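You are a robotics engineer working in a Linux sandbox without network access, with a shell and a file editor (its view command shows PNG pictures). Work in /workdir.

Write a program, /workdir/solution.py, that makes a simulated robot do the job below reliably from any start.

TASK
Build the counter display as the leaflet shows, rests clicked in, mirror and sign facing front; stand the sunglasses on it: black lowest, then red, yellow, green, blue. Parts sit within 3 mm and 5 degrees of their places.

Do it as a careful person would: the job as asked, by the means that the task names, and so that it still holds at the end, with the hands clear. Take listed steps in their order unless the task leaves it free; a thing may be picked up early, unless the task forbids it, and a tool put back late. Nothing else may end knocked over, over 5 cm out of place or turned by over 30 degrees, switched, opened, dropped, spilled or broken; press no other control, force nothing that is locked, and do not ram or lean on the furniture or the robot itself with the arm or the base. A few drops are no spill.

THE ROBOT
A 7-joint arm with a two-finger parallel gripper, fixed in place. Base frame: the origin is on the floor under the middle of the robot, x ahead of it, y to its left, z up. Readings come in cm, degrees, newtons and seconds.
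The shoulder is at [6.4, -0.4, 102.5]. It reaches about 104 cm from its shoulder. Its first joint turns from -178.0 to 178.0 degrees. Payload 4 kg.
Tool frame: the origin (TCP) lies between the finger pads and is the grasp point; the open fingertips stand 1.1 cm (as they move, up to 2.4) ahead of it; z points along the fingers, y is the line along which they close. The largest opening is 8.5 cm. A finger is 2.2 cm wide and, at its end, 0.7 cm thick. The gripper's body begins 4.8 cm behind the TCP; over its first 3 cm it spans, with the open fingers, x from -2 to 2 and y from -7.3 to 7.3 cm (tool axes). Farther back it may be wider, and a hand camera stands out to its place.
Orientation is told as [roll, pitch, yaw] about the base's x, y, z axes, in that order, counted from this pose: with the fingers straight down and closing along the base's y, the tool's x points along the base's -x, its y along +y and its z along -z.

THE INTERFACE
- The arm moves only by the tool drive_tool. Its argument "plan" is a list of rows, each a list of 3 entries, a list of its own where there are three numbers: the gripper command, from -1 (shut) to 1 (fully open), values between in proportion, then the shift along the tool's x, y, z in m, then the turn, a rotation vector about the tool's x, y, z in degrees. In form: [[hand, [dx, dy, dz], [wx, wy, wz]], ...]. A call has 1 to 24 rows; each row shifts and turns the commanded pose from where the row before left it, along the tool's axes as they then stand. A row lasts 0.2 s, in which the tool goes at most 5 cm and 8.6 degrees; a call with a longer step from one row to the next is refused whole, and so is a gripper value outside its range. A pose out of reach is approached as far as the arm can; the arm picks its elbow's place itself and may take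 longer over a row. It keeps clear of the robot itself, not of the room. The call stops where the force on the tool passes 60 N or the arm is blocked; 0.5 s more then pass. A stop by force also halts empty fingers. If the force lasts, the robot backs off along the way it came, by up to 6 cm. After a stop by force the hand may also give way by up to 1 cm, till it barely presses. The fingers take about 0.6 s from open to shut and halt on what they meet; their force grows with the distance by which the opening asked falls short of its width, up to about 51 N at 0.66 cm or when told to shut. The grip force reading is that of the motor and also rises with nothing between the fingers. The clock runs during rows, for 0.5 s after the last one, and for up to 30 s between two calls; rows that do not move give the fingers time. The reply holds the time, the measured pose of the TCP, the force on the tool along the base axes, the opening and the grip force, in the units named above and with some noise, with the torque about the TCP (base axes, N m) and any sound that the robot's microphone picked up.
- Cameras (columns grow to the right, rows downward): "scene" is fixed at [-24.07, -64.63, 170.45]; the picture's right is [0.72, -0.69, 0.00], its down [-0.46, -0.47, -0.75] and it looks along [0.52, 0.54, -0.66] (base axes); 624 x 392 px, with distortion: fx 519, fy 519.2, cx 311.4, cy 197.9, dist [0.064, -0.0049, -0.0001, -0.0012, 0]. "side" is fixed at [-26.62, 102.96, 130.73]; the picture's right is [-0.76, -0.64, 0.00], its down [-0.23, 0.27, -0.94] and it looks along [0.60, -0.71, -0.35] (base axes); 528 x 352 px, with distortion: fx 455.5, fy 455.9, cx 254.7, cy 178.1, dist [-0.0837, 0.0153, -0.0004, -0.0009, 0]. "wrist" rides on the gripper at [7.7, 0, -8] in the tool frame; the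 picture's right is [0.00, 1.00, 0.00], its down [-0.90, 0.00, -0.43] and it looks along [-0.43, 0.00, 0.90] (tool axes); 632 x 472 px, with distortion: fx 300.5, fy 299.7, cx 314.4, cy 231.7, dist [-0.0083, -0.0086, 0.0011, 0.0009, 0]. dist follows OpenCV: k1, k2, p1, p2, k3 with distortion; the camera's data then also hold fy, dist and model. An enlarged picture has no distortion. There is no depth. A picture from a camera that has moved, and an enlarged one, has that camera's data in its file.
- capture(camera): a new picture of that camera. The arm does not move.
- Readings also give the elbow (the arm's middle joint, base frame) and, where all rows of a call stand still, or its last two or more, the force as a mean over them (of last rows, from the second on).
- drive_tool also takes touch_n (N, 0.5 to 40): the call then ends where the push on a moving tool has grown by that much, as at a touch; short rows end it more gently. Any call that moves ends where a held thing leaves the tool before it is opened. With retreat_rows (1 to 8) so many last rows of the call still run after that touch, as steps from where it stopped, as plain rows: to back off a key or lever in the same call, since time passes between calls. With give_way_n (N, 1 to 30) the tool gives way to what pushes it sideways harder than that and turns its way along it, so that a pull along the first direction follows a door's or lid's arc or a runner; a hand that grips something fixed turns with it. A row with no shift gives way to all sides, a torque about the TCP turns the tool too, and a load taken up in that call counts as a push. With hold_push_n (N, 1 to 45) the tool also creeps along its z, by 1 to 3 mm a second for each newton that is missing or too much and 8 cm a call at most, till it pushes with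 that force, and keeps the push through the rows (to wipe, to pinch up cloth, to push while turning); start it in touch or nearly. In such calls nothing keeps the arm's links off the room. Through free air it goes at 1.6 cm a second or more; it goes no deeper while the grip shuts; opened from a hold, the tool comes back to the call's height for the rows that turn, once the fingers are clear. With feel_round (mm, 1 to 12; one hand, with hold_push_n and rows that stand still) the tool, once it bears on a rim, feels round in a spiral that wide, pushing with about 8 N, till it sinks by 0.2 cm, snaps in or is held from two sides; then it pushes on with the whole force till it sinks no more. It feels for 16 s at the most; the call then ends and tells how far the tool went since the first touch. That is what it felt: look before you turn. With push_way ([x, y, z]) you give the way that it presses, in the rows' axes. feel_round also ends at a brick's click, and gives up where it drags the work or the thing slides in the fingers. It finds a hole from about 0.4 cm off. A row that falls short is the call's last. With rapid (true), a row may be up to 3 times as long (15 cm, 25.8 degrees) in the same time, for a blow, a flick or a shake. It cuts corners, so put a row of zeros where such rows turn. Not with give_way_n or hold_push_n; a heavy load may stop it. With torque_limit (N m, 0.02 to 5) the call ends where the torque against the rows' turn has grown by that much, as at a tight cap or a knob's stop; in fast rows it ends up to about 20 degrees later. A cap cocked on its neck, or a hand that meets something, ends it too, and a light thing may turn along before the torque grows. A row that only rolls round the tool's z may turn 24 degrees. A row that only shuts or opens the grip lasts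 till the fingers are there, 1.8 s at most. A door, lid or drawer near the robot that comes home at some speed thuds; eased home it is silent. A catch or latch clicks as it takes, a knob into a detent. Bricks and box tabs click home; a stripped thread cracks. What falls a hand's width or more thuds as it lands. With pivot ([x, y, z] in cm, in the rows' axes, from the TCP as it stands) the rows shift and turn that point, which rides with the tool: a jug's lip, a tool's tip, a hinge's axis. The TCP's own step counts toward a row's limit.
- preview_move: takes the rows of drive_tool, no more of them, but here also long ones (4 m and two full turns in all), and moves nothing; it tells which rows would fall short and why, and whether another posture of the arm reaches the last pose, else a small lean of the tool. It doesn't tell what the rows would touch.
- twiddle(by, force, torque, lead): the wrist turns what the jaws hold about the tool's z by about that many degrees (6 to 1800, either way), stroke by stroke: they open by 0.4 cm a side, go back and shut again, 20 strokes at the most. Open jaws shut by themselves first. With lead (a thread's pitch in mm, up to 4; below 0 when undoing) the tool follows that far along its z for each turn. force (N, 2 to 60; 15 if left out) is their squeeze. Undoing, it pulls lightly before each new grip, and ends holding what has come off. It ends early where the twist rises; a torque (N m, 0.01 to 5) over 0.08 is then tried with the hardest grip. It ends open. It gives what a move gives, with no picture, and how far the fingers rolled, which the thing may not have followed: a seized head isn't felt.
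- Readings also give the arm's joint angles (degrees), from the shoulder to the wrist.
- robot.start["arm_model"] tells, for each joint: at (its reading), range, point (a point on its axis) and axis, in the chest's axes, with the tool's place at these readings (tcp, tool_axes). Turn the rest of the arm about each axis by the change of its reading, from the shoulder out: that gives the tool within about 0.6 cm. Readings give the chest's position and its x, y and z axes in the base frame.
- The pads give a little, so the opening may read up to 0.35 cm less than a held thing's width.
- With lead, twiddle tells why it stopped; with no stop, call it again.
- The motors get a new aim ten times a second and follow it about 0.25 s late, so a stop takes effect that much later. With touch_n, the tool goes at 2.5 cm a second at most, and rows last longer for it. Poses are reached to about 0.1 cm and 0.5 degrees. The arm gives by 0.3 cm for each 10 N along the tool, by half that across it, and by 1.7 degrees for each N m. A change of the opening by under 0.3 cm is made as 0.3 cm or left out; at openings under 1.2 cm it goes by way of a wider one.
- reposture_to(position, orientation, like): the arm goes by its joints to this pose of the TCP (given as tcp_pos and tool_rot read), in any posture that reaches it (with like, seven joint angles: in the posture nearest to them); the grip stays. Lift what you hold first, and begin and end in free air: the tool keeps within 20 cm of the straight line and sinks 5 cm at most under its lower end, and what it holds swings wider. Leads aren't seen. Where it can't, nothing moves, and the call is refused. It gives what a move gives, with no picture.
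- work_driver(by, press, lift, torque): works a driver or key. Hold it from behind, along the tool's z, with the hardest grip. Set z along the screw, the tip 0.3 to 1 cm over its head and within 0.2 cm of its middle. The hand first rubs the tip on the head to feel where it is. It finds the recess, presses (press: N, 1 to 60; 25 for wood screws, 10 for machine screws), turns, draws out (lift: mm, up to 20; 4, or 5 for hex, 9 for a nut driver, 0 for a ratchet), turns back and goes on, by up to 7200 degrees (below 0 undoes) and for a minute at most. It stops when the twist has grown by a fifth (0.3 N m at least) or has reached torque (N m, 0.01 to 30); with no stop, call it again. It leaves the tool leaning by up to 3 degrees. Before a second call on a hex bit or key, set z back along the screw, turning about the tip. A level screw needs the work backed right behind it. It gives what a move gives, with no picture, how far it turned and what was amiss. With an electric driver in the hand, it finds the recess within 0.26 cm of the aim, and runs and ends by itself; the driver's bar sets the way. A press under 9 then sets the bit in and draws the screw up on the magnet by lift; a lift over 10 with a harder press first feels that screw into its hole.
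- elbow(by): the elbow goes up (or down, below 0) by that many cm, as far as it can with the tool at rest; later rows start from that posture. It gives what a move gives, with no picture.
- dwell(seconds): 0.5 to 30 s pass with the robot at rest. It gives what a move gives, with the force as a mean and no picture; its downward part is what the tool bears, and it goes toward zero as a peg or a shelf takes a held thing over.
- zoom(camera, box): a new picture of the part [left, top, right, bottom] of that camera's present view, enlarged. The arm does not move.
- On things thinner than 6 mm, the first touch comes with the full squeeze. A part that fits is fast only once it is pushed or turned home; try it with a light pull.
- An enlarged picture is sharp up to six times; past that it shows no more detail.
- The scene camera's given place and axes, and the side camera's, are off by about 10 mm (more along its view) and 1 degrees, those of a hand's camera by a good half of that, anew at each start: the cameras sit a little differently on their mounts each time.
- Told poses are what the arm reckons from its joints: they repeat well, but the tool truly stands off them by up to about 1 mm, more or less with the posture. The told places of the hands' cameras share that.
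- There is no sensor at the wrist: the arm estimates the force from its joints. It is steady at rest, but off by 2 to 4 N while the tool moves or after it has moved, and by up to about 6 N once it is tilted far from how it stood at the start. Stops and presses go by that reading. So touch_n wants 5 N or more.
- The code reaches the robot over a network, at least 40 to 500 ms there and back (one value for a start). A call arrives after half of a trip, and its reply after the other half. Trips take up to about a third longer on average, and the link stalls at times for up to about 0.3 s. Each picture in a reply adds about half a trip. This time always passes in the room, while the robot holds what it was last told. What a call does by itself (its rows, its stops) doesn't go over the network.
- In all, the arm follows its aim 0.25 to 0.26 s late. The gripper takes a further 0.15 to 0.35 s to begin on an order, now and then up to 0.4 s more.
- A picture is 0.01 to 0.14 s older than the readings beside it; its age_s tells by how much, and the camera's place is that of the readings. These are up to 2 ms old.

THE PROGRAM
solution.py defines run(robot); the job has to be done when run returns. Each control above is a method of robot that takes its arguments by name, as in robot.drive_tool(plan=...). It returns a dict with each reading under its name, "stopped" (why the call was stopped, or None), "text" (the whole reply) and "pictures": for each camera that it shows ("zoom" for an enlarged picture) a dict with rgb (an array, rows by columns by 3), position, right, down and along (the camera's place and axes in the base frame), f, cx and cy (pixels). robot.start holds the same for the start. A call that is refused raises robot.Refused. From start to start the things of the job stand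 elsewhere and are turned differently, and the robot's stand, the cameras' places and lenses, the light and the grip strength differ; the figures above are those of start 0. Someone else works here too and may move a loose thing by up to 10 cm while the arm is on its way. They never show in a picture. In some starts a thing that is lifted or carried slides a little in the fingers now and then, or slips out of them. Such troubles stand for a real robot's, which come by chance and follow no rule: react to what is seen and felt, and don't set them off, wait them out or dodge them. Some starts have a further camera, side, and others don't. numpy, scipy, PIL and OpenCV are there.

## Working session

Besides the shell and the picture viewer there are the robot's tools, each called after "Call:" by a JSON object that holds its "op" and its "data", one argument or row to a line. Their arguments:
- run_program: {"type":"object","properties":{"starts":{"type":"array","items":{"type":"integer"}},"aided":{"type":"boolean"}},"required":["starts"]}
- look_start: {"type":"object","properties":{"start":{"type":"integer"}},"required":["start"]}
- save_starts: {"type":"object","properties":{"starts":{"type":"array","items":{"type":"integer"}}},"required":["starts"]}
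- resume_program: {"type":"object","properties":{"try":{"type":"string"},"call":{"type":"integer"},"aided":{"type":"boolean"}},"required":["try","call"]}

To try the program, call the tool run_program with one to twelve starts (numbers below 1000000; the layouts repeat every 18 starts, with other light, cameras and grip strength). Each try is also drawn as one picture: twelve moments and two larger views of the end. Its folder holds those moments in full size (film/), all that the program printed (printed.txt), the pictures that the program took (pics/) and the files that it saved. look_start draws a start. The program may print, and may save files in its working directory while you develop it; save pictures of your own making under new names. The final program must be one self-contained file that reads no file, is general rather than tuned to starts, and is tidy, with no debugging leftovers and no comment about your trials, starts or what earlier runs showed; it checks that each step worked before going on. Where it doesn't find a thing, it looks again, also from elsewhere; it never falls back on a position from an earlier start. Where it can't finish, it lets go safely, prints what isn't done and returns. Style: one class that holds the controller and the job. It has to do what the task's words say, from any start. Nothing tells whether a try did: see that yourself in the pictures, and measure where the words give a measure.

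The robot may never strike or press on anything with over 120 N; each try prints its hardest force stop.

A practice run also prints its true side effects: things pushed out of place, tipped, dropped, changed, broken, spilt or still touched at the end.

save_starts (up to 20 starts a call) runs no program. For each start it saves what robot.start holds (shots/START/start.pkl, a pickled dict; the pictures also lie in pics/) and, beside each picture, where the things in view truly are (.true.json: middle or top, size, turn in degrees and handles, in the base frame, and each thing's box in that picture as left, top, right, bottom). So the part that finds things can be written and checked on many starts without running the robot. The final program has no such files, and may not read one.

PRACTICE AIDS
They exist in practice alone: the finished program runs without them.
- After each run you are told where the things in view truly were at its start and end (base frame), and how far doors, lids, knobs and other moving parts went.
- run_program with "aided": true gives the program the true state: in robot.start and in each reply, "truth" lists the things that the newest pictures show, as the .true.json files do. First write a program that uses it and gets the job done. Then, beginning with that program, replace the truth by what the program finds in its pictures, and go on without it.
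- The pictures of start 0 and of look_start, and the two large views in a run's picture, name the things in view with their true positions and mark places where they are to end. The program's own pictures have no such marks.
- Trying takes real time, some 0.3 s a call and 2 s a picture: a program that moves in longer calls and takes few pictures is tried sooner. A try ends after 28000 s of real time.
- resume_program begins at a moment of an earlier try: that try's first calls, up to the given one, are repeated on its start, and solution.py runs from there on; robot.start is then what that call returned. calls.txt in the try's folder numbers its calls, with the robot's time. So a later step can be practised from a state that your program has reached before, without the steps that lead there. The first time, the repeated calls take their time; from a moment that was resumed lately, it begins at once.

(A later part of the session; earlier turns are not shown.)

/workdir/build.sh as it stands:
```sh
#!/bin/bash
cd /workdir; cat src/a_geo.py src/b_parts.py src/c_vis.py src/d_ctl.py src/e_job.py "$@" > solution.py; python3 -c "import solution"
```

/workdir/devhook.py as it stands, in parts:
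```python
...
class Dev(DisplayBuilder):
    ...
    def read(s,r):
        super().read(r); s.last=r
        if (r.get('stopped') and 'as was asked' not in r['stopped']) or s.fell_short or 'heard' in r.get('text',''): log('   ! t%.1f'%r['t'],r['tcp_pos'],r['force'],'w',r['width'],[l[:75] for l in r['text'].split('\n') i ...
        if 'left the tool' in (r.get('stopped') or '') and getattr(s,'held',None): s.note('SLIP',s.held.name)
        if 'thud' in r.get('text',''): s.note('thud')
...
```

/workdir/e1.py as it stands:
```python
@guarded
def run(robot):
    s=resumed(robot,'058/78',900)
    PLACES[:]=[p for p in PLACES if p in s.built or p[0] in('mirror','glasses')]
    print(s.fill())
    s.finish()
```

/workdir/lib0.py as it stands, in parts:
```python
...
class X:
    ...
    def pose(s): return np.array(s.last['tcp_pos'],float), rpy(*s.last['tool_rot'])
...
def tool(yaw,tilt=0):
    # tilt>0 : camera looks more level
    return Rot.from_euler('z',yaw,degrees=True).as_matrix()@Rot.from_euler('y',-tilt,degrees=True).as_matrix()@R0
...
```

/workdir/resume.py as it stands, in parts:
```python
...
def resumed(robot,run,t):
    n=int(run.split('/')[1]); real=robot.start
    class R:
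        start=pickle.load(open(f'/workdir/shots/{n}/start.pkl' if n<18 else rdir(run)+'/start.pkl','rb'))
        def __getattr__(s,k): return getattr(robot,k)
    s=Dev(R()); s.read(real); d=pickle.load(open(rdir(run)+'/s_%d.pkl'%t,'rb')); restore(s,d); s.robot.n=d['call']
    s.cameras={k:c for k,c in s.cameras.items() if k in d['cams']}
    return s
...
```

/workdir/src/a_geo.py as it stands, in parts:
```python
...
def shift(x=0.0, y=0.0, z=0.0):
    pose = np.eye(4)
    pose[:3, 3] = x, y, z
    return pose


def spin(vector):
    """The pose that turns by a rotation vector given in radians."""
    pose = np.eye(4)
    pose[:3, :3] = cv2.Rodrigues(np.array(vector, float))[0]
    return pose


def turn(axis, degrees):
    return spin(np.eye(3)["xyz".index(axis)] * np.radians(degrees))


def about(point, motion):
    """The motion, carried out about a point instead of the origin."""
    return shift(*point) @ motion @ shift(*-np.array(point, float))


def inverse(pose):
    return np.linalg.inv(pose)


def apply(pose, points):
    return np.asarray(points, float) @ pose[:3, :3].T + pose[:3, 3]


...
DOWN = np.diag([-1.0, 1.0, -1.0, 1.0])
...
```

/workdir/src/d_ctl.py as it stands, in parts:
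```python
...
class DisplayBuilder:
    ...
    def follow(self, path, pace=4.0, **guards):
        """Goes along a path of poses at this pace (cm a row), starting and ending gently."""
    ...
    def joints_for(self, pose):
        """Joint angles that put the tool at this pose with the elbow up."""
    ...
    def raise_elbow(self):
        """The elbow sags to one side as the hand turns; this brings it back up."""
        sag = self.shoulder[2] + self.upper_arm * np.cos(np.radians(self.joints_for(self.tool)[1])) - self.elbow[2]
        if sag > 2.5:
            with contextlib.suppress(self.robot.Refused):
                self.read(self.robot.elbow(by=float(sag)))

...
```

```bash
cd /workdir && cat src/b_parts.py
```

```text
# ---------------------------------------------------------------------------- the kit

STEP_RUN, STEP_RISE = 4.8, 2.8
BASE_HEIGHT = 1.6
GLASSES_ORDER = ("black", "red", "yellow", "green", "blue")

# Ranges of brightness, redness and yellowness (see tones), counted from those of the tray.
TINTS = {"wood": [(-1.3, 0.7, -0.06, 0.12, -0.13, 0.35)],
         "teak": [(-1.3, 0.5, 0.04, 0.3, -0.2, 0.5)],
         "white": [(-0.8, 1.5, -0.1, 0.1, -0.55, -0.12)], "bright white": [(-0.1, 1.5, -0.1, 0.1, -0.55, -0.1)],
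         "white and teal": [(-1.5, 1.5, -2, 0.1, -0.7, -0.12)], "teal": [(-2.5, 1, -3, -0.11, -0.9, -0.1)],
         "black": [(-4, -0.15, -0.14, 0.12, -0.55, -0.15), (-4, -1.15, -0.14, 0.12, -0.55, 0.05)],
         "smoked": [(-4, -0.15, -0.14, 0.12, -0.55, -0.15), (-4, -0.75, -0.14, 0.08, -0.55, 0.12)],
         "red": [(-2, 1, 0.3, 4, -0.7, 0.3)], "yellow": [(-1.5, 1, -1.5, -0.1, 0.45, 4)],
         "green": [(-2, 1, -4, -0.25, -0.35, 0.42)], "blue": [(-2, 1, -0.6, 0.25, -4, -0.52)]}


def chain(points):
    points = np.array(points, float)
    return np.stack([points[:-1], points[1:]], 1)


def rectangle(x0, x1, y0, y1, z):
    return chain([(x0, y0, z), (x1, y0, z), (x1, y1, z), (x0, y1, z), (x0, y0, z)])


def box_edges(x0, x1, y0, y1, z0, z1):
    uprights = [((x, y, z0), (x, y, z1)) for x in (x0, x1) for y in (y0, y1)]
    return np.concatenate([rectangle(x0, x1, y0, y1, z0), rectangle(x0, x1, y0, y1, z1), uprights])


def plate_edges(outline, axis, half):
    """The edges of a plate with this outline, whose thickness runs along the given axis."""
    faces = [np.insert(np.array(outline, float), axis, depth, axis=1) for depth in (-half, half)]
    return np.concatenate([chain(face) for face in faces] + [np.stack(faces, 1)])


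def mirrored(outline):
    """A closed outline from its half at positive y."""
    return outline + [(-y, z) for y, z in outline[::-1]] + outline[:1]


def centre_of(shape):
    return np.average(shape.solids[:, :3, 3], 0, np.abs(np.linalg.det(shape.solids)))


def model(tint, solids, edges, body=None, pivot=None, spine=None):
    """A shape. Its edges have its tint; its body may look different. Turned over about its pivot,
    it looks much the same; its most striking line runs through the spine along y."""
    shape = Record(solids=boxes(*solids), edges=np.concatenate(edges), tint=TINTS[tint], body=TINTS[body or tint])
    return altered(shape, pivot=pivot or centre_of(shape), spine=spine or centre_of(shape))


def base_model():
    rim = [np.array([((-13.9, y, z), (13.9, y, z)), ((x, -8.9, z), (x, 8.9, z))])
           for x, y in ((-14.5, -9.5), (14.5, 9.5)) for z in (0, -BASE_HEIGHT)]
    slots = [rectangle(-8.66, 11.66, y - 0.44, y + 0.44, 0) for y in (-8.2, 8.2)]
    slots.append(rectangle(-13.69, -13.11, -7.18, 7.18, 0))
    return model("black", [(-14.5, 14.5, -9.5, 9.5, -BASE_HEIGHT, 0)], rim + slots)


def side_model():
    outline, solids = [(-9.4, 0), (-9.4, 1.1), (-13, 1.1)], [(-9.4, 10.6, -0.3, 0.3, 0, 1.2)]
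    for step in range(5):
        x, z = -13 + STEP_RUN * step, 2.7 + STEP_RISE * step
        outline += [(x, z), (x + 1.6, z), (x + 1.6, z + 0.85), (x + 1.72, z + 0.97),
                    (x + 3.08, z + 0.97), (x + 3.2, z + 0.85), (x + 3.2, z), (x + STEP_RUN, z)]
        solids += [(x, 13, -0.3, 0.3, 1.1, z), (x + 1.6, x + 3.2, -0.3, 0.3, z - 0.1, z + 0.85)]
    outline += [(11, 18.6), (11.82, 18.6), (11.82, 16.2), (12.18, 16.2), (12.18, 18.6),
                (13, 18.6), (13, 1.1), (10.6, 1.1), (10.6, 0), (-9.4, 0)]
    solids.append((11, 13, -0.3, 0.3, 1.1, 18.6))
    return model("white", solids, [plate_edges(outline, 1, 0.3)], "bright white")


def shelf_model():
    board, lip = (-1.5, 1.5, -9.5, 9.5, 0, 0.9), (-1.5, -1.24, -7, 7, 0.9, 1.5)
    holes = [rectangle(-0.83, 0.83, y - 0.35, y + 0.35, z) for y in (-8.2, 8.2) for z in (0, 0.9)]
    holes.append(rectangle(-0.6, 0.4, -0.45, 0.45, 0.9))
    return model("teak", [board, lip], [box_edges(*board), rectangle(*lip[:4], 1.5)] + holes)


def rest_model():
    pieces = [(0.7, 1, -1.4, 1.4, 0, 4.2), (-1, 0.7, -0.6, 0.6, 0, 1.9),
              (-0.48, 0.48, -0.4, 0.4, -0.7, 0)]
    rounding = np.tile((0.018, -0.018), 3)
    return model("black", pieces, [box_edges(*piece + rounding) for piece in pieces], pivot=(0.85, 0, 2.1))


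def sign_model():
    plate = (-0.15, 0.15, -7, 7, 0, 3.4)
    return model("white and teal", [plate], [box_edges(*plate)])


def mirror_model():
    outline = mirrored([(7.82, 0), (7.82, 1.4), (8.58, 1.4), (8.58, 0), (9.5, 0), (9.5, 10.2),
                        (9.27, 10.77), (8.7, 11)])
    return model("black", [(-0.15, 0.15, -9.5, 9.5, 0, 11)], [plate_edges(outline, 0, 0.15)])


def glasses_model():
    outline = np.array(mirrored([
        (0, 3.5), (0.62, 3.35), (0.9, 2.2), (1.33, 0.85), (1.85, 0.26), (2.7, 0.03), (4.2, 0),
        (5.45, 0.2), (6.0, 0.62), (6.3, 1.55), (6.45, 3.45), (6.8, 3.45), (6.8, 4.25),
        (6.4, 4.25), (6.1, 4.6), (5.1, 4.8), (3.3, 4.82), (1.5, 4.77), (0.9, 4.6), (0.65, 4.2),
        (0, 4.2)]))
    frame = plate_edges(outline, 0, 0.2)
    frame[..., 0] += 0.0135 * frame[..., 1] ** 2 - 0.35
    lenses = [(-0.5, -0.15, 1.1 * s, 3.8 * s, 0.2, 4.7) for s in (-1, 1)]
    lenses += [(-0.2, 0.15, 3.8 * s, 6.1 * s, 0.4, 4.6) for s in (-1, 1)]
    temples = [plate_edges([(x, y), (x + 0.22, y), (tip + 0.22, -0.37 * y), (tip, -0.37 * y), (x, y)], 2, 0.32)
               + (0, 0, 3.88) for x, y, tip in ((0.5, 6.7, 0.42), (0.58, -6.7, 0.76))]
    pieces = lenses + [(0.52, 0.9, -6.6, 6.6, 3.58, 4.18)]
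    return model("black", pieces, [frame] + temples, "smoked", spine=(0.2, 0, 4.1))


def tray_model():
    """The tray that the kit comes on, with its holders; the origin is under the base."""
    holders = [(-13.2, 12, y - 1.1, y + 1.1, 0, 1.15) for y in (-13.7, 13.7)]
    holders += [(13.4, 15.6, 20, 36, 0, 1.0), (13.4, 15.6, -39, -18, 0, 2.2)]
    sockets = []
    for x in range(-15, 10, 6):
        holders += [(x - 1.4, x + 1.4, -39.5, -36.5, 0, 0.9),
                    (x + 1.03, x + 1.3, -26.6, -23.8, 0, 4.2),
                    (x - 0.7, x + 1.03, -25.75, -24.65, 0, 1.8),
                    (x - 1.0, x - 0.75, -31.2, -19.2, 0, 0.6)]
        sockets.append(rectangle(x - 0.55, x + 0.55, -38.48, -37.52, 0.9))
    pieces = holders + [(-17.5, 16.5, -40.4, 40.4, -0.9, 0)]
    return model("wood", pieces, [box_edges(*piece) for piece in pieces] + sockets)


def moved(shape, pose):
    """The shape as seen from a frame in which it has this pose."""
    return Record(solids=pose @ shape.solids, edges=apply(pose, shape.edges), tint=shape.tint)


BASE_SEAT = shift(0, 0, BASE_HEIGHT)
BASE, TRAY = moved(base_model(), BASE_SEAT), tray_model()

# The table, the leaflet that leans behind the tray, and the neighbouring work, in the tray's frame.
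SURROUNDINGS = np.concatenate([
    boxes((-20.5, 40, -50, 50, -10, -0.9), (-21, 40, 45, 120, -10, 12), (-40, 40, -120, -52, -10, 30)),
    shift(17.1) @ turn("y", 14.6) @ boxes((0, 3, -5, 90, -1, 30))])


def stances_of(shape):
    """The poses in which a shape lies steadily on a level top, its centre over the origin."""
    points, centre, poses = shape.edges.reshape(-1, 3), centre_of(shape), []
    for *normal, offset in ConvexHull(points).equations:
        pose = spin(Rotation.align_vectors([(0, 0, -1)], [normal])[0].as_rotvec()) @ shift(*-centre)
        height = -offset - centre @ normal
        x, y, z = apply(pose, points).T
        foot = cv2.convexHull(np.float32([x, y]).T[z < 0.02 - height])
        steady = cv2.pointPolygonTest(foot, (0, 0), True) > 0.12 * height
        if steady and all(pose[2, :3] @ other[2, :3] < 0.97 for other in poses):
            poses.append(shift(0, 0, height) @ pose)
    return poses


def grips(closing, width, point, depth, leans, cost=0.0, spread=1.6, stance=np.eye(4)):
    """Grips that close along an axis of the part, as it lies in a stance. The fingers come opened
    wider by spread, lean about that axis, end at some depth past the point, feel on by sink, and
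    open by play to let go. A final grip is fit for setting the part into the display."""
    choices = []
    for lean, heading in itertools.product(leans, (0, 180) if closing == "y" else (90, 270)):
        frame = inverse(stance) @ shift(*point) @ turn(closing, lean) @ turn("z", heading) @ DOWN
        pose = frame @ shift(0, 0, depth - tip_ahead(width))
        choices.append(Record(width=width, spread=spread, play=min(spread, 0.85), cost=cost + abs(lean) / 12,
                              final=True, sink=0, contact=apply(frame, (0, 0, depth / 2)), pose=pose))
    return choices


def changed(choices, **values):
    return [altered(grip, **values) for grip in choices]


def interim(choices):
    """Marks grips as fit for shifting a part on the tray, and hardly for setting it in."""
    return changed(choices, final=False)


def corner(lean):
    """How far the lower corner of a leaning fingertip stands below its middle."""
    return 1.1 * abs(np.sin(np.radians(lean)))


def across(shape, stance, places, leans):
    """Grips from above across a long part that lies in a stance."""
    x, _, z = apply(stance, shape.edges.reshape(-1, 3)).T
    tips = max(z.max() - 1.6, min(z.max() / 5, 0.15))
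    low, high = x[z > tips].min(), x[z > tips].max()
    return [grip for y, lean in itertools.product(places, leans) for spread, cost in ((1.6, 0), (0.7, 3))
            for grip in grips("x", high - low, ((low + high) / 2, y, tips + corner(lean)), 0, [lean],
                              cost + y ** 2 / 12, spread, stance)]


def endwise(width, point, leans, cost, spread=2):
    """Grips on a part's front and back from either end; their leans count from the level upward."""
    x, y, z = point
    return [grip for side in (-1, 1) for grip in grips("x", width, (x, -side * z, y), 1.5, np.multiply(side, leans),
                                                       cost, spread, turn("x", 90 * side))]


def watched(choices, ends):
    """Makes those grips dearer in which the hand's camera sees neither of the part's ends."""
    for grip in choices:
        x, _, z = apply(inverse(grip.pose), ends).T
        bearing = np.degrees(np.arctan2(7.7 - x, z + 8))
        grip.cost += 0 if ((bearing > -8) & (bearing < 29)).any() else 4
    return choices


def side_grips(_):
    """By its faces or, where it has fallen flat, by its back edge and a step, its post or a tab."""
    faces = [grip for grip in grips("y", 0.6, (3.8, 0, 11.1), 3, (0, -10, -20), spread=2) if grip.pose[0, 0] < 0]
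    spots = ((9.6, 12.6, 6.8, (0, 15, 28), 0), (12, 17, 2, (0, 15, 28), 4),
             (3.8, 12.3, 1.6, [0], 8), (-1, 9.5, 1.6, [0], 9))
    edges = [grip for x, z, width, leans, cost in spots for lean in leans for face in (-1, 1)
             for grip in grips("x", width, (x, -face * z, corner(lean) - 0.2), 0, [face * lean],
                               cost, 1.0, turn("x", 90 * face))]
    return faces + interim(edges)


def shelf_grips(shape):
    board = across(shape, np.eye(4), (0, -2.5, 2.5, -5, 5, -8.2, 8.2), range(-40, 41, 10))
    others = [grip for y in (0, -2.5, 2.5, -5, 5) for lean in (0, -10, 10)
              for grip in grips("x", 0.26, (-1.37, y, 0.98 + corner(lean)), 0, [lean], 7 + abs(y) / 2)]
    for stance in stances_of(shape):
        if stance[2, 2] < 0.5:
            others += across(shape, stance, (0, -5, 5), (0, -20, 20))
    others += endwise(3.0, (0, 9.5, 0.85), (0, 20, 40), 3, 1.6)
    return watched(board + interim(others), [(0, -8.2, 0.9), (0, 8.2, 0.9)])


def rest_grips(_):
    block = [grip for lean, z in ((0, 0.85), (-10, 0.95), (-20, 1.08), (-32, 1.25), (-45, 1.25),
                                  (-58, 1.0), (-72, 0.95), (-90, 0.95))
             for grip in grips("y", 1.2, (0.3 - 1.1 * np.cos(np.radians(lean)), 0, z), 0, [lean])]
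    edges = grips("y", 2.8, (0.85, 0, 2.3), 0.9, (0, -20, 20, 35, 45, 55, 70, 90), 3)
    edges += [grip for lean in (35, 45, 55, 65, 78, 90, 105, 120) for z in (0.7, 1.4, 2.1, 2.8)
              for spread, cost in ((1.6, 5), (0.8, 8))
              for grip in grips("y", 2.8, (0.1 + 1.1 * abs(np.cos(np.radians(lean))), 0, z), 0, [lean], cost, spread)]
    faces = grips("x", 0.3, (0.85, 0, 3.4), 0.6, (0, -30, 30, -45, 45, -60, 60, -90, 90), 5)
    return block[:8] + interim(block[8:] + edges + faces)


def plate_grips(half, height, places, depth=1.5, leans=range(-48, 49, 12), cost=0):
    return watched([grip for y in places
                    for grip in grips("x", 0.3, (0, y, height), depth, leans, cost + abs(y) / 4, 2)],
                   [(0, -half, height), (0, half, height)])


def sign_grips(shape):
    """By its top edge, which a shallow grip wedges less in the holder, or, where it has fallen, by
    an end or by its thin edges. For those the fingertips sink till they touch the ground."""
    places = (0, -2.5, 2.5, -5, 5)
    top = plate_grips(7, 3.4, places) + plate_grips(7, 3.4, places, 0.8, range(-30, 31, 6), 3.8)
    lying = [grip for stance in stances_of(shape) for grip in across(shape, stance, (0, -4, 4), range(-30, 31, 10))]
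    ends = endwise(0.3, (0, 6.9, 3.4), (40, 50, 60), 3)
    return top + interim(changed(lying, sink=0.35) + ends)


def mirror_grips(_):
    """By its top edge or, where it has fallen, by an end."""
    ends = [grip for z in (4, 6.5, 9) for grip in endwise(0.3, (0, 9.5, z), (0, 20, 40), 3)]
    return plate_grips(9.5, 11, (0, -3, 3, -5.5, 5.5, -7.8, 7.8)) + interim(ends)


def glasses_grips(shape):
    """Across the frame and the folded temples or, where there is little room, on the rim alone."""
    choices = changed([grip for y in (-3.6, 3.6) for grip in grips("x", 1.3, (0.25, y, 4.8), 2.1, (0, -10, 10))],
                      play=1.6)
    for y in (-3.0, 3.0):
        choices += grips("x", 0.4, (-0.23, y, 4.8), 0.55, [0], 8, stance=about((-0.23, y, 0), turn("z", 1.4 * y)))
    lying = [grip for stance in stances_of(shape) for grip in across(shape, stance, (-3.6, 3.6), (0, -15, 15, -30, 30))]
    return choices + interim(lying + endwise(1.05, (0.28, 6.3, 4.3), (25, 35, 45), 3))


def varied(choices, shape, random, count=1500):
    """Grips for tight places: like some of the given ones, but leaning otherwise, shifted along the
    part and less wide open."""
    def gaps(grip, opening, pieces):
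        return clearance((grip.pose @ hand_boxes(opening))[pieces, None], shape.solids)

    result = []
    for grip in random.choice(choices, count):
        lean, aside, back = random.uniform((-20, -0.8, 0), (20, 0.8, 0.6))
        pose = about(grip.contact, spin(np.radians(lean) * grip.pose[:3, 1])) @ grip.pose @ shift(aside, 0, -back)
        grip = altered(grip, pose=pose, spread=0.7, play=0.7, cost=grip.cost + 4, final=False)
        if gaps(grip, grip.width + 0.5, slice(None)).min() > 0 and gaps(grip, grip.width - 0.8, [0, 2]).max() < -0.2:
            result.append(grip)
    return result


def kind(shape, grips_of, entry, caught, lift, homes=(), play=0, nose=0, sure=0.15,
         pick_tilts=(0,), place_tilts=(0,), slants=(0,), slack=(0.05, 0.05, 0.03, 0.2, 0.2, 0.3)):
    """What there is to know of one kind of part.

    entry, caught: the heights over its seat at which it meets the seat, and is safely in it.
    lift: how far it is drawn up from where it was taken.
    homes: its places in the tray's holders.
    play: how far it tilts in its holder; nose: the height of the point that enters its seat first.
    sure: how well its edges of every direction have to show in a picture, compared with their mean.
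    pick_tilts, place_tilts: the tilts toward the robot at which it may be taken and set in.
    slants: the tilts of the hand against it at which it may be taken when it has fallen.
    slack: how far it can move in its seat.
    """
    return Record(**locals(), grips=grips_of(shape), stances=stances_of(shape))


ROW = range(-15, 10, 6)
KINDS = {
    "side": kind(side_model(), side_grips, entry=1.1, caught=0.8, lift=2.0,
                 homes=[shift(-0.2, y, 0.1) for y in (13.7, -13.7)], slack=(0.1, 0.05, 0.03, 0.7, 0.1, 0.2)),
    "shelf": kind(shelf_model(), shelf_grips, entry=1.0, caught=0.75, lift=1.6, sure=0.58),
    "rest": kind(rest_model(), rest_grips, entry=0.7, caught=0.38, lift=1.6, sure=0.58,
                 homes=[shift(x, -38, 0.9) for x in ROW]),
    "sign": kind(sign_model(), sign_grips, entry=1.1, caught=0.85, lift=1.8, homes=[shift(14.5, 28, 0.1)],
                 play=2, pick_tilts=(0, 3, 6, 7.5, 9, 11), slack=(0.05, 0.15, 0.03, 0.2, 2, 0.3)),
    "mirror": kind(mirror_model(), mirror_grips, entry=3.8, caught=0.9, lift=2.8, homes=[shift(14.5, -28.5, 0.1)],
                   play=2, nose=1.4, pick_tilts=(0, 2, 4), place_tilts=(0, 2, 4, 6, 8, 10, 13, 15, 17, 19),
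                   slants=(0, -12, 12, -18, 18, -25, 25), slack=(0.05, 0.1, 0.03, 0.2, 1, 0.3)),
    "glasses": kind(glasses_model(), glasses_grips, entry=1.9, caught=0.4, lift=2.6, play=6,
                    homes=[shift(x - 0.3, -25.2, 0) @ turn("y", 4) for x in ROW], pick_tilts=(2, 6),
                    place_tilts=(3, 5, 7), slack=(0.15, 0.3, 0.05, 0.5, 3, 1.5))}

# Places at the tray's front from which a lying part's end reaches past the table's edge.
LEDGES = [shift(-16.2, y, 0) @ turn("z", 90 + slant) for y in (24, 33) for slant in (-40, -20, 20, 40)]

# The places to fill, in the leaflet's order.
PLACES = ([("side", 0), ("side", 1)] + [(name, step) for name in ("shelf", "rest") for step in range(5)]
          + [("sign", 0), ("mirror", 0)] + [("glasses", step) for step in range(5)])
```

```bash
cd /workdir && grep -n "reposture" runs/060_start78/calls.txt | cut -c1-400 | head -30; cat devhook.py | head -150; cat mkr.sh resume.py | head -80
```

```text
2:2 9.6 s reposture_to
510:510 916.0 s reposture_to
514:514 929.5 s reposture_to
604:604 1192.4 s reposture_to


import pickle, time, traceback, warnings
warnings.simplefilter("ignore")
np.set_printoptions(precision=2,suppress=True,linewidth=170)
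def S(f): return '%.2f/%.2f'%(f.support,f.weakest)
def P6(T): return '[%.2f %.2f %.2f | %.1f %.1f %.1f]'%(*T[:3,3],*Rotation.from_matrix(T[:3,:3]).as_euler('xyz',degrees=True))
LOG=open('log.txt','w'); CALLS=open('moves.txt','w')
def log(*a): print(*a,file=LOG,flush=True)
_fit=fit; LAST=[]
def fit(*a,**k):
    r=_fit(*a,**k); LAST.append(r); del LAST[:-40]; return r
_best=best_of; BEST=[0]
def best_of(F): BEST[0]=_best(F); return BEST[0]
class Spy:
    def __init__(s,robot): s.r=robot; s.truth=robot.start.get('truth') or []; s.n=0
    def __getattr__(s,k):
        f=getattr(s.r,k)
        if k in('start','Refused'): return f
        def g(**a):
            s.n+=1; r=f(**a)
            if k!='zoom': print(s.n,k[:6],len(a.get('plan',[])),*[x for x in a if x!='plan'],'t%.1f'%r['t'],r['tcp_pos'],r['tool_rot'],'F',r['force'],'w',r['width'],(r.get('stopped') or '')[:50],file=CALLS,flush=True)
            if k=='zoom' and a['camera']=='wrist': s.truth=r.get('truth') or []
            return r
        return g
class Dev(DisplayBuilder):
    n=0; notes=[]
    def __init__(s,robot): super().__init__(Spy(robot))
    def rel(s,T): return P6(inverse(s.tray.pose)@T)
    def note(s,*a): Dev.notes.append(' '.join(map(str,a))+' t%.0f'%s.last['t'])
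    def tr(s,p):
        if p.pose is None: return ''
        e=p.shape.edges.reshape(-1,3); c=apply(s.pose_of(p),(e.min(0)+e.max(0))/2)
        T=[t for t in s.robot.truth if p.name in t['name'] and (p.colour or '') in t['name']]
        if not T: return ''
        t=min(T,key=lambda t:np.linalg.norm(t['centre']-c))
        if p.name=='rest' and np.linalg.norm(t['centre']-c)>2: return ''
        return 'TRUE%s y%.0f t%d'%((t['centre']-c).round(2),t['yaw'],t['tilt'])
    def state(s): return dict(tray=s.tray.pose,base=s.base.pose,room=s.room,opening=s.opening,tool=s.tool,width=s.width,cams={c.name:(c.mount,c.wood) for c in [s.wrist,*s.cameras.values()]},
        parts=[(p.name,p.colour,None if p.pose is None else s.pose_of(p),p.place,p is s.held) for p in s.parts],clicked=[p.clicked for p in s.parts])
    def look(s,*a,**k):
        v=super().look(*a,**k); w=v.camera is s.wrist; Dev.n+=w
        pickle.dump(dict(rgb=v.rgb,told=v.told,f=v.f,centre=v.centre,robot=v.robot,name=v.camera.name,truth=s.robot.truth,call=s.robot.n,**s.state()),open('v%03d%s.pkl'%(Dev.n,'' if w else v.camera.name),'wb'))
        if w: log('   v%d t%.0f c%d'%(Dev.n,s.last['t'],s.robot.n),'q',s.joints.round().astype(int),'w',s.width)
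        return v
    def read(s,r):
        super().read(r); s.last=r
        if (r.get('stopped') and 'as was asked' not in r['stopped']) or s.fell_short or 'heard' in r.get('text',''): log('   ! t%.1f'%r['t'],r['tcp_pos'],r['force'],'w',r['width'],[l[:75] for l in r['text'].split('\n') if l.startswith(('stopp','out','heard','fel'))])
        if 'left the tool' in (r.get('stopped') or '') and getattr(s,'held',None): s.note('SLIP',s.held.name)
        if 'thud' in r.get('text',''): s.note('thud')
    def set_up_camera(s,c):
        r=super().set_up_camera(c); log('camera',c.name,r,'%.2f %d'%(LAST[-1].support,LAST[-1].count),P6(c.mount),c.wood); return r
    def steadied(s,v,play,*a):
        p=v.pose; r=super().steadied(v,play,*a)
        if play[0]<.5: log('   far',v.camera.name,'%.2f %d'%(r.support,r.count),(inverse(p)@v.pose)[:3,3])
        return r
    def survey(s):
        r=super().survey(); log('tray',P6(s.tray.pose),'base',s.rel(s.base.pose),'mount',P6(s.wrist.mount),'wood',s.wrist.wood,r); return r
    def take_stock(s,views,*a):
        old=[p.pose for p in s.parts]; super().take_stock(views,*a); r=all(p.pose is not None for p in s.parts); log('STOCK',r,len(views),'v%d'%Dev.n)
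        for p,o in zip(s.parts,old):
            if p.place is None and (o is None or p.pose is None or max(np.divide(difference(o,p.pose),(.6,5)))>1): log('  stock',p.name,p.colour or '',None if p.pose is None else s.rel(p.pose),s.tr(p))
        if not r: s.note('lost',*[p.name for p in s.parts if p.pose is None])
        return r
    def choose(s,place):
        t=time.time(); m=super().choose(place); pickle.dump(dict(call=s.robot.n,**s.state()),open('s_%.0f.pkl'%s.last['t'],'wb'))
        if m: log('MOVE t%.0f c%d'%(s.last['t'],s.robot.n),*place,'from',s.rel(m.part.pose),'grip',m.grip.width,m.grip.contact,'dir',m.grip.pose[:3,2],'cam',m.grip.pose[:3,0].round(),'tilts',m.pick_tilt,m.place_tilt,'cost %.1f'%m.cost,'' if m.place else 'stage '+s.rel(m.stage))
        else: log('NO MOVE',place); s.note('nomove',*place)
        return m
    def refit(s,*a):
        s.rf=super().refit(*a); return s.rf
    def recognise(s,views,part,poses,*a,**k):
        s.rf=None; r=super().recognise(views,part,poses,*a,**k)
        if len(poses)==1 and (len(views)<3 or not r): log('   seen' if len(views)<3 else '  stock not',part.name,r,S(s.rf),s.rf.count,P6(inverse(poses[0])@s.rf.pose),s.tr(part))
        return r
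    def pick(s,m):
        r=super().pick(m); log('   picked',r,'w',s.width,'F',s.force)
        if not r: s.note('nopick',m.part.name)
        return r
    def track_held(s,v):
        a=s.held.pose; del LAST[:]; r=super().track_held(v); log('   held',r,S(LAST[0]),S(LAST[1]),LAST[0].count,'HUNT '+S(BEST[0]) if len(LAST)>2 else '',P6(inverse(a)@s.held.pose),s.tr(s.held)); return r
    def track_group(s,V,members):
        a=members[0].pose; r=super().track_group(V,members); f=LAST[-1]
        log('   disp' if members[0] is s.base else '   TRAY',r,'%.2f %d'%(f.support,f.count),P6(inverse(a)@members[0].pose)); return r
    def search(s,V,missing):
        M=list(missing); close=M[0].hunch is not None; t=time.time(); super().search(V,missing)
        for p in M: log('  search',p.name,p.colour or '','close' if close else '','v%d'%Dev.n,'%.0fs'%(time.time()-t),None if p.pose is None else s.rel(p.pose),s.tr(p),'' if p.hunch is None else 'hunch'+s.rel(p.hunch))
    def drag(s,p):
        w=s.way_out(p); n=s.robot.n; r=super().drag(p); log('DRAG',p.name,r,w,'calls',n,s.robot.n); s.note('drag',p.name,r); return r
    def reconsider(s,V,p):
        a=p.pose; super().reconsider(V,p); log('  reconsider',p.name,s.rel(a),None if p.pose is None else s.rel(p.pose))
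    def lower(s,m,*a):
        r,f=super().lower(m,*a); log('   lowered left %.2f'%s.height_left(m),'F',s.force-f,'lat',(s.tool-s.carry_pose(m,0))[:2,3])
        if not r: s.note('retry',m.part.name)
        return r,f
    def thread(s,m):
        r,f=super().thread(m); log('   threaded',r,'left %.2f'%s.height_left(m),'F',s.force-f,'lat',(s.tool-s.carry_pose(m,0))[:2,3])
        if not r: s.note('retry',m.part.name)
        return r,f
    def wipe(s,way,steps,e):
        n=s.robot.n; r=super().wipe(way,steps,e); log('   wipe','xy'[int(abs(way[1])>.5)],r,'calls',n,s.robot.n); return r
    def press(s,free,limit):
        z=s.tool[2,3]; r=super().press(free,limit); log('   press',r,'F',s.force-free,'dz %.2f'%(s.tool[2,3]-z))
        if not r: s.note('noclick')
        return r
    def seated(s,place,views,*a):
        r=super().seated(place,views,*a); f=BEST[0]
        log('   seated',r,S(f),f.count,P6(inverse(s.seat(place))@f.pose),s.tr(s.built[place]))
        if not r: s.note('unseated',*place,r)
        return r
DisplayBuilder=Dev; _run=run
def run(robot):
    t=time.time()
    if 'arm_model' in robot.start: pickle.dump(robot.start,open('start.pkl','wb'))
    try: _run(robot)
    except Exception: log(traceback.format_exc()); print(traceback.format_exc()[-300:])
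    print('notes'," | ".join(Dev.notes[:40]),'real %.0f'%(time.time()-t))
#!/bin/bash
# mkr.sh RUN T NAME NUM : resume from a state, fill one place
cat > e1.py <<EOT
@guarded
def run(robot):
    s=resumed(robot,'$1',$2)
    PLACES[:]=[p for p in PLACES if p in s.built or p==('$3',$4)]
    print(s.fill())
    s.finish()
EOT
./build.sh devhook.py resume.py e1.py; rm -f log.txt moves.txt

import glob
def rdir(run): return glob.glob('/workdir/runs/%s'%run.replace('/','_start'))[0]
def restore(s,d):
    s.tray.pose,s.base.pose,s.room,s.opening=d['tray'],d['base'],d['room'],d['opening']
    for c in [s.wrist,*s.cameras.values()]:
        if c.name in d['cams']: c.mount,c.wood=d['cams'][c.name]
    s.built={}; s.held=None
    pool,s.parts=s.parts,[]
    for (n,c,pose,place,h),k in zip(d['parts'],d['clicked']):
        p=[q for q in pool if (q.name,q.colour)==(n,c) and all(q is not o for o in s.parts)][0]; s.parts.append(p)
        p.pose,p.place,p.clicked=pose,place,k
        if place: s.built[place]=p; p.sits=True
        if h: s.held=p; p.handled=True; p.pose=inverse(d['tool'])@pose
    return s

def resumed(robot,run,t):
    n=int(run.split('/')[1]); real=robot.start
    class R:
        start=pickle.load(open(f'/workdir/shots/{n}/start.pkl' if n<18 else rdir(run)+'/start.pkl','rb'))
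        def __getattr__(s,k): return getattr(robot,k)
    s=Dev(R()); s.read(real); d=pickle.load(open(rdir(run)+'/s_%d.pkl'%t,'rb')); restore(s,d); s.robot.n=d['call']
    s.cameras={k:c for k,c in s.cameras.items() if k in d['cams']}
    return s
SHOTS=[]
def snap(s,part,label,cams=('side',),margin=3):
    for c in cams:
        v=DisplayBuilder.__mro__[1].look(s,s.outline(part,s.pose_of(part)),margin,s.cameras.get(c))
        im=v.rgb[:,:,::-1].copy(); cv2.putText(im,label,(5,25),0,.8,(0,255,0),2); SHOTS.append(cv2.resize(im,(420,290),interpolation=cv2.INTER_AREA))
    ims=SHOTS+[SHOTS[0]*0]*(-len(SHOTS)%3)
    cv2.imwrite('sheet.png',np.vstack([np.hstack(ims[i:i+3]) for i in range(0,len(ims),3)]))
def guarded(f):
    def run(robot):
        global _run
        _run=f; _devrun(robot)
    return run
_devrun=run
```

```bash
cd /workdir && sed -n 553,580p runs/060_start78/calls.txt; awk '$1>=556 && $1<=576' runs/060_start78/moves.txt | cut -c1-170; cat e1.py; ls runs/060_start78 | grep -v '^v0'
```

```text
553 1057.8 s elbow
554 1057.8 s zoom
555 1070.7 s drive_tool
556 1076.8 s drive_tool
557 1076.9 s zoom
558 1078.7 s drive_tool
559 1081.7 s drive_tool
560 1082.7 s drive_tool
561 1083.6 s drive_tool
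562 1085.2 s drive_tool
563 1086.3 s drive_tool
564 1088.1 s drive_tool
565 1095.0 s drive_tool
566 1100.3 s drive_tool
567 1101.9 s drive_tool
568 1102.9 s drive_tool
569 1104.0 s drive_tool
570 1104.1 s zoom
571 1104.3 s zoom
572 1104.5 s zoom
573 1105.8 s drive_tool
574 1106.7 s drive_tool
575 1107.9 s drive_tool
576 1107.9 s zoom
577 1108.2 s zoom
578 1108.3 s zoom
579 1110.8 s drive_tool
580 1116.3 s drive_tool
556 drive_ 21 t1076.8 [69.99, -20.72, 89.83] [60.5, -0.1, -89.8] F [0.2, 1.1, 0.5] w 2.28 
558 drive_ 6 t1078.7 [69.86, -21.0, 80.86] [60.3, -0.1, -90.3] F [-0.1, 2.0, 1.0] w 2.28 
559 drive_ 8 touch_n t1081.7 [74.66, -20.94, 78.06] [60.2, 0.3, -90.3] F [0.2, 1.1, -0.2] w 2.28 
560 drive_ 2 t1082.7 [74.64, -20.97, 78.07] [60.4, -0.2, -89.8] F [-0.4, 1.3, 0.1] w 2.28 
561 drive_ 2 t1083.6 [74.74, -21.03, 78.18] [60.4, -0.2, -90.3] F [-0.5, 1.3, -0.2] w 2.28 
562 drive_ 2 t1085.2 [74.89, -21.06, 78.63] [61.7, -0.2, -90.2] F [-0.4, 0.3, 4.4] w 0.43 
563 drive_ 3 touch_n t1086.3 [74.89, -21.0, 79.18] [61.7, -0.2, -90.3] F [1.7, 0.7, 3.7] w 0.36 
564 drive_ 6 touch_n t1088.1 [74.73, -20.97, 80.96] [60.5, -0.1, -90.3] F [0.6, 1.5, -1.1] w 0.29 
565 drive_ 24 t1095.0 [73.91, -11.38, 117.19] [-9.1, -45.5, 12.2] F [-0.2, 0.7, -0.2] w 0.29 
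566 drive_ 24 t1100.3 [72.01, 5.21, 117.33] [0.2, 20.6, 176.6] F [-12.7, -1.9, 0.3] w 1.49 
567 drive_ 17 t1101.9 [72.26, 7.41, 117.14] [5.9, 18.2, -161.3] F [1.1, 0.6, 0.4] w 0.29 
568 drive_ 2 t1102.9 [72.26, 7.39, 117.18] [5.9, 18.2, -161.4] F [0.9, 0.5, 0.6] w 0.29 
573 drive_ 16 t1104.0 [72.08, 7.5, 116.98] [6.5, 18.2, -160.2] F [0.4, -0.2, 0.4] w 0.29 
@guarded
def run(robot):
    s=resumed(robot,'058/78',900)
    PLACES[:]=[p for p in PLACES if p in s.built or p[0] in('mirror','glasses')]
    print(s.fill())
    s.finish()
calls.txt
film
film.png
log.txt
moves.txt
pics
printed.txt
s_1058.pkl
s_1277.pkl
s_1351.pkl
s_916.pkl
s_964.pkl
s_997.pkl
solution.py
start.pkl
```

```bash
cd /workdir && cat > e1.py <<'EOT'
@guarded
def run(robot):
    s=resumed(robot,'058/78',900); s.opening=0
    def attempt(label,pose,like=True):
        o=Rotation.from_matrix((pose@inverse(DOWN))[:3,:3]).as_euler('xyz',degrees=True).tolist()
        kw=dict(like=s.joints_for(pose).tolist()) if like else {}
        try:
            s.read(robot.reposture_to(position=pose[:3,3].tolist(),orientation=o,**kw)); print(label,'OK',s.joints); return True
        except robot.Refused as e: print(label,'REF',str(e)[:400]); return False
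    print(s.joints,s.tool[:3,3])
    h=s.shoulder[2]+14
    def P(h,swing,r,yaw=180): return shift(*s.shoulder[:2],h)@turn('z',swing)@shift(r)@turn('z',yaw)@DOWN
    for label,p in (('a',P(h,6,42)),('b',P(h,6,42,0)),('c',P(h,6,42,90)),('d',P(h,6,42,-90)),('e',P(h+12,6,35)),('f',P(h,6,58))):
        if attempt(label,p): break
EOT
./build.sh devhook.py resume.py e1.py; rm -f log.txt moves.txt; ls runs/058_start78/start.pkl
```

```text
runs/058_start78/start.pkl
```

Call:
{"op": "resume_program", "data": {
  "try": "060_start78",
  "call": 568
}}

```text
start 78: the program ran to its end; ended at 1103 s after 6 calls; force stops 0; side effects: cd mirror is still touched; picture: runs/061_start78/film.png
truly, at the start (base frame, cm): stepped side middle [60.1, 36.2, 84.3], turned -90.0 degrees; stepped side middle [60.1, 8.8, 84.3], turned -90.0 degrees; display shelf middle [44.8, 50.5, 75.6], turned -90.0 degrees; black display sunglasses middle [63.1, -2.7, 77.3], turned -90.0 degrees; display shelf middle [50.8, 50.5, 75.6], turned -90.0 degrees; red display sunglasses middle [45.1, -2.7, 77.3], turned -90.0 degrees; display shelf middle [56.8, 50.5, 75.6], turned -90.0 degrees; yellow display sunglasses middle [69.1, -2.7, 77.3], turned -90.0 degrees; display shelf middle [62.8, 50.5, 75.6], turned -90.0 degrees; green display sunglasses middle [51.1, -2.7, 77.3], turned -90.0 degrees; display shelf middle [68.8, 50.5, 75.6], turned -90.0 degrees; blue display sunglasses middle [57.1, -2.7, 77.3], turned -90.0 degrees; display mirror middle [74.8, -6.0, 80.5], turned -90.0 degrees; name sign middle [74.8, 50.5, 76.7], turned -90.0 degrees; nose rest middle [45.3, -15.5, 77.6], turned -90.0 degrees; nose rest middle [51.3, -15.5, 77.6], turned -90.0 degrees
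truly, at the end (base frame, cm): stepped side middle [61.2, 30.8, 84.7], turned -90.0 degrees; stepped side middle [61.2, 14.4, 84.7], turned -90.0 degrees; display shelf middle [69.9, 22.6, 90.0], turned -90.0 degrees; black display sunglasses middle [63.2, -2.7, 77.3], turned -90.0 degrees; display shelf middle [65.1, 22.6, 87.2], turned -90.0 degrees; red display sunglasses middle [45.2, -2.7, 77.3], turned -90.0 degrees; display shelf middle [50.7, 22.6, 78.8], turned -90.0 degrees; yellow display sunglasses middle [69.2, -2.7, 77.3], turned -90.0 degrees; display shelf middle [55.4, 22.6, 81.6], turned -90.0 degrees; green display sunglasses middle [51.2, -2.7, 77.3], turned -90.0 degrees; display shelf middle [60.2, 22.6, 84.4], turned -90.0 degrees; blue display sunglasses middle [57.2, -2.7, 77.3], turned -90.0 degrees; display mirror middle [80.2, 9.1, 109.5], turned -164.0 degrees; name sign middle [47.1, 22.5, 77.1], turned -90.0 degrees; nose rest middle [50.6, 22.6, 80.8], turned -90.0 degrees; nose rest middle [55.3, 22.6, 83.6], turned -90.0 degrees
[  -4.1   55.3 -104.6   24.9  -84.8 -109.7  175.3] [ 72.25   7.36 117.17]
a REF it found no way there; nothing moved
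b REF it found no way there; nothing moved
c REF it found no way there; nothing moved
d REF it found no way there; nothing moved
e REF it found no way there; nothing moved
f REF it found no way there; nothing moved
notes  real 2
```

```bash
cd /workdir && cat > e1.py <<'EOT'
@guarded
def run(robot):
    s=resumed(robot,'058/78',900); s.opening=0
    def attempt(label,pose,like=True):
        o=Rotation.from_matrix((pose@inverse(DOWN))[:3,:3]).as_euler('xyz',degrees=True).tolist()
        kw=dict(like=s.joints_for(pose).tolist()) if like else {}
        try:
            s.read(robot.reposture_to(position=pose[:3,3].tolist(),orientation=o,**kw)); print(label,'OK',s.joints,s.width); return True
        except robot.Refused as e: print(label,'REF',str(e)[:400]); return False
    print(s.joints,s.tool[:3,3],s.elbow)
    h=s.shoulder[2]+14
    def P(h,swing,r,yaw=180): return shift(*s.shoulder[:2],h)@turn('z',swing)@shift(r)@turn('z',yaw)@DOWN
    p=P(h+6,6,42)
    s.follow([shift(*(p-s.aim)[:3,3])@s.aim]); print(s.joints,s.tool[:3,3],s.elbow,s.fell_short)
    s.raise_elbow(); print(s.joints,s.elbow)
    attempt('a',p)
EOT
./build.sh devhook.py resume.py e1.py; rm -f log.txt moves.txt
```

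```text
(no output)
```

Call:
{"op": "resume_program", "data": {
  "try": "060_start78",
  "call": 568
}}

```text
start 78: the program ran to its end; ended at 1107 s after 3 calls; force stops 0; side effects: cd mirror is still touched; picture: runs/062_start78/film.png
truly, at the start (base frame, cm): stepped side middle [60.1, 36.2, 84.3], turned -90.0 degrees; stepped side middle [60.1, 8.8, 84.3], turned -90.0 degrees; display shelf middle [44.8, 50.5, 75.6], turned -90.0 degrees; black display sunglasses middle [63.1, -2.7, 77.3], turned -90.0 degrees; display shelf middle [50.8, 50.5, 75.6], turned -90.0 degrees; red display sunglasses middle [45.1, -2.7, 77.3], turned -90.0 degrees; display shelf middle [56.8, 50.5, 75.6], turned -90.0 degrees; yellow display sunglasses middle [69.1, -2.7, 77.3], turned -90.0 degrees; display shelf middle [62.8, 50.5, 75.6], turned -90.0 degrees; green display sunglasses middle [51.1, -2.7, 77.3], turned -90.0 degrees; display shelf middle [68.8, 50.5, 75.6], turned -90.0 degrees; blue display sunglasses middle [57.1, -2.7, 77.3], turned -90.0 degrees; display mirror middle [74.8, -6.0, 80.5], turned -90.0 degrees; name sign middle [74.8, 50.5, 76.7], turned -90.0 degrees; nose rest middle [45.3, -15.5, 77.6], turned -90.0 degrees; nose rest middle [51.3, -15.5, 77.6], turned -90.0 degrees
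truly, at the end (base frame, cm): stepped side middle [61.2, 30.8, 84.7], turned -90.0 degrees; stepped side middle [61.2, 14.4, 84.7], turned -90.0 degrees; display shelf middle [69.9, 22.6, 90.0], turned -90.0 degrees; black display sunglasses middle [63.2, -2.7, 77.3], turned -90.0 degrees; display shelf middle [65.1, 22.6, 87.2], turned -90.0 degrees; red display sunglasses middle [45.2, -2.7, 77.3], turned -90.0 degrees; display shelf middle [50.7, 22.6, 78.8], turned -90.0 degrees; yellow display sunglasses middle [69.2, -2.7, 77.3], turned -90.0 degrees; display shelf middle [55.4, 22.6, 81.6], turned -90.0 degrees; green display sunglasses middle [51.2, -2.7, 77.3], turned -90.0 degrees; display shelf middle [60.2, 22.6, 84.4], turned -90.0 degrees; blue display sunglasses middle [57.2, -2.7, 77.3], turned -90.0 degrees; display mirror middle [55.7, 6.0, 114.8], turned -164.0 degrees; name sign middle [47.1, 22.5, 77.1], turned -90.0 degrees; nose rest middle [50.6, 22.6, 80.8], turned -90.0 degrees; nose rest middle [55.3, 22.6, 83.6], turned -90.0 degrees
[  -4.1   55.3 -104.6   24.9  -84.8 -109.7  175.3] [ 72.25   7.36 117.17] [ 40.07  -3.81 126.89]
[ -45.2   36.9 -115.5   73.7 -125.8 -106.4  148.5] [ 47.79   4.34 122.45] [ 22.4  -18.6  136.52] False
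[ -57.5   15.9  -88.8   73.5 -155.1  -88.2  172. ] [ 10.89  -9.81 143.09]
a REF it found no way there; nothing moved
notes  real 6
```

```bash
cd /workdir && cat > e1.py <<'EOT'
@guarded
def run(robot):
    s=resumed(robot,'058/78',900); s.opening=0
    def attempt(label,pose,like=True):
        o=Rotation.from_matrix((pose@inverse(DOWN))[:3,:3]).as_euler('xyz',degrees=True).tolist()
        kw=dict(like=s.joints_for(pose).tolist()) if like else {}
        try:
            s.read(robot.reposture_to(position=pose[:3,3].tolist(),orientation=o,**kw)); print(label,'OK',s.joints,s.width); return True
        except robot.Refused as e: print(label,'REF',str(e)[:400]); return False
    print(s.joints,s.tool[:3,3],s.elbow)
    h=s.shoulder[2]+14
    def P(h,swing,r,yaw=180): return shift(*s.shoulder[:2],h)@turn('z',swing)@shift(r)@turn('z',yaw)@DOWN
    p=P(h,6,42)
    s.follow([shift(*(p-s.aim)[:3,3])@s.aim]); print(s.joints,s.tool[:3,3],s.elbow,s.fell_short)
    wrist=apply(s.tool,(0,0,-s.hand_length))
    bend=Rotation.align_vectors([wrist-s.elbow],[s.tool[:3,2]])[0].as_rotvec()
    s.follow([about(wrist,spin(bend*share))@s.aim for share in np.linspace(0,0.85,12)[1:]]); print(s.joints,s.tool[:3,3],s.elbow,s.fell_short)
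    attempt('a',p)
EOT
./build.sh devhook.py resume.py e1.py; rm -f log.txt moves.txt
```

```text
(no output)
```

Call:
{"op": "resume_program", "data": {
  "try": "060_start78",
  "call": 568
}}

```text
start 78: the program ran to its end; ended at 1109 s after 3 calls; force stops 0; side effects: cd mirror is still touched; picture: runs/063_start78/film.png
truly, at the start (base frame, cm): stepped side middle [60.1, 36.2, 84.3], turned -90.0 degrees; stepped side middle [60.1, 8.8, 84.3], turned -90.0 degrees; display shelf middle [44.8, 50.5, 75.6], turned -90.0 degrees; black display sunglasses middle [63.1, -2.7, 77.3], turned -90.0 degrees; display shelf middle [50.8, 50.5, 75.6], turned -90.0 degrees; red display sunglasses middle [45.1, -2.7, 77.3], turned -90.0 degrees; display shelf middle [56.8, 50.5, 75.6], turned -90.0 degrees; yellow display sunglasses middle [69.1, -2.7, 77.3], turned -90.0 degrees; display shelf middle [62.8, 50.5, 75.6], turned -90.0 degrees; green display sunglasses middle [51.1, -2.7, 77.3], turned -90.0 degrees; display shelf middle [68.8, 50.5, 75.6], turned -90.0 degrees; blue display sunglasses middle [57.1, -2.7, 77.3], turned -90.0 degrees; display mirror middle [74.8, -6.0, 80.5], turned -90.0 degrees; name sign middle [74.8, 50.5, 76.7], turned -90.0 degrees; nose rest middle [45.3, -15.5, 77.6], turned -90.0 degrees; nose rest middle [51.3, -15.5, 77.6], turned -90.0 degrees
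truly, at the end (base frame, cm): stepped side middle [61.2, 30.8, 84.7], turned -90.0 degrees; stepped side middle [61.2, 14.4, 84.7], turned -90.0 degrees; display shelf middle [69.9, 22.6, 90.0], turned -90.0 degrees; black display sunglasses middle [63.2, -2.7, 77.3], turned -90.0 degrees; display shelf middle [65.1, 22.6, 87.2], turned -90.0 degrees; red display sunglasses middle [45.2, -2.7, 77.3], turned -90.0 degrees; display shelf middle [50.7, 22.6, 78.8], turned -90.0 degrees; yellow display sunglasses middle [69.2, -2.7, 77.3], turned -90.0 degrees; display shelf middle [55.4, 22.6, 81.6], turned -90.0 degrees; green display sunglasses middle [51.2, -2.7, 77.3], turned -90.0 degrees; display shelf middle [60.2, 22.6, 84.4], turned -90.0 degrees; blue display sunglasses middle [57.2, -2.7, 77.3], turned -90.0 degrees; display mirror middle [60.1, 37.0, 155.9], turned -177.0 degrees; name sign middle [47.1, 22.5, 77.1], turned -90.0 degrees; nose rest middle [50.6, 22.6, 80.8], turned -90.0 degrees; nose rest middle [55.3, 22.6, 83.6], turned -90.0 degrees
[  -4.1   55.3 -104.6   24.9  -84.8 -109.7  175.3] [ 72.25   7.36 117.17] [ 40.07  -3.81 126.89]
[ -46.4   43.2 -118.1   86.  -122.2 -102.   140.6] [ 47.82   4.35 116.38] [ 24.5  -21.6  133.52] False
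[ -33.2   56.1 -133.2   86.5  -89.7  -35.7  124.3] [ 53.6   30.36 149.86] [ 34.12 -20.29 126.4 ] False
a REF it found no way there; nothing moved
notes  real 7
```

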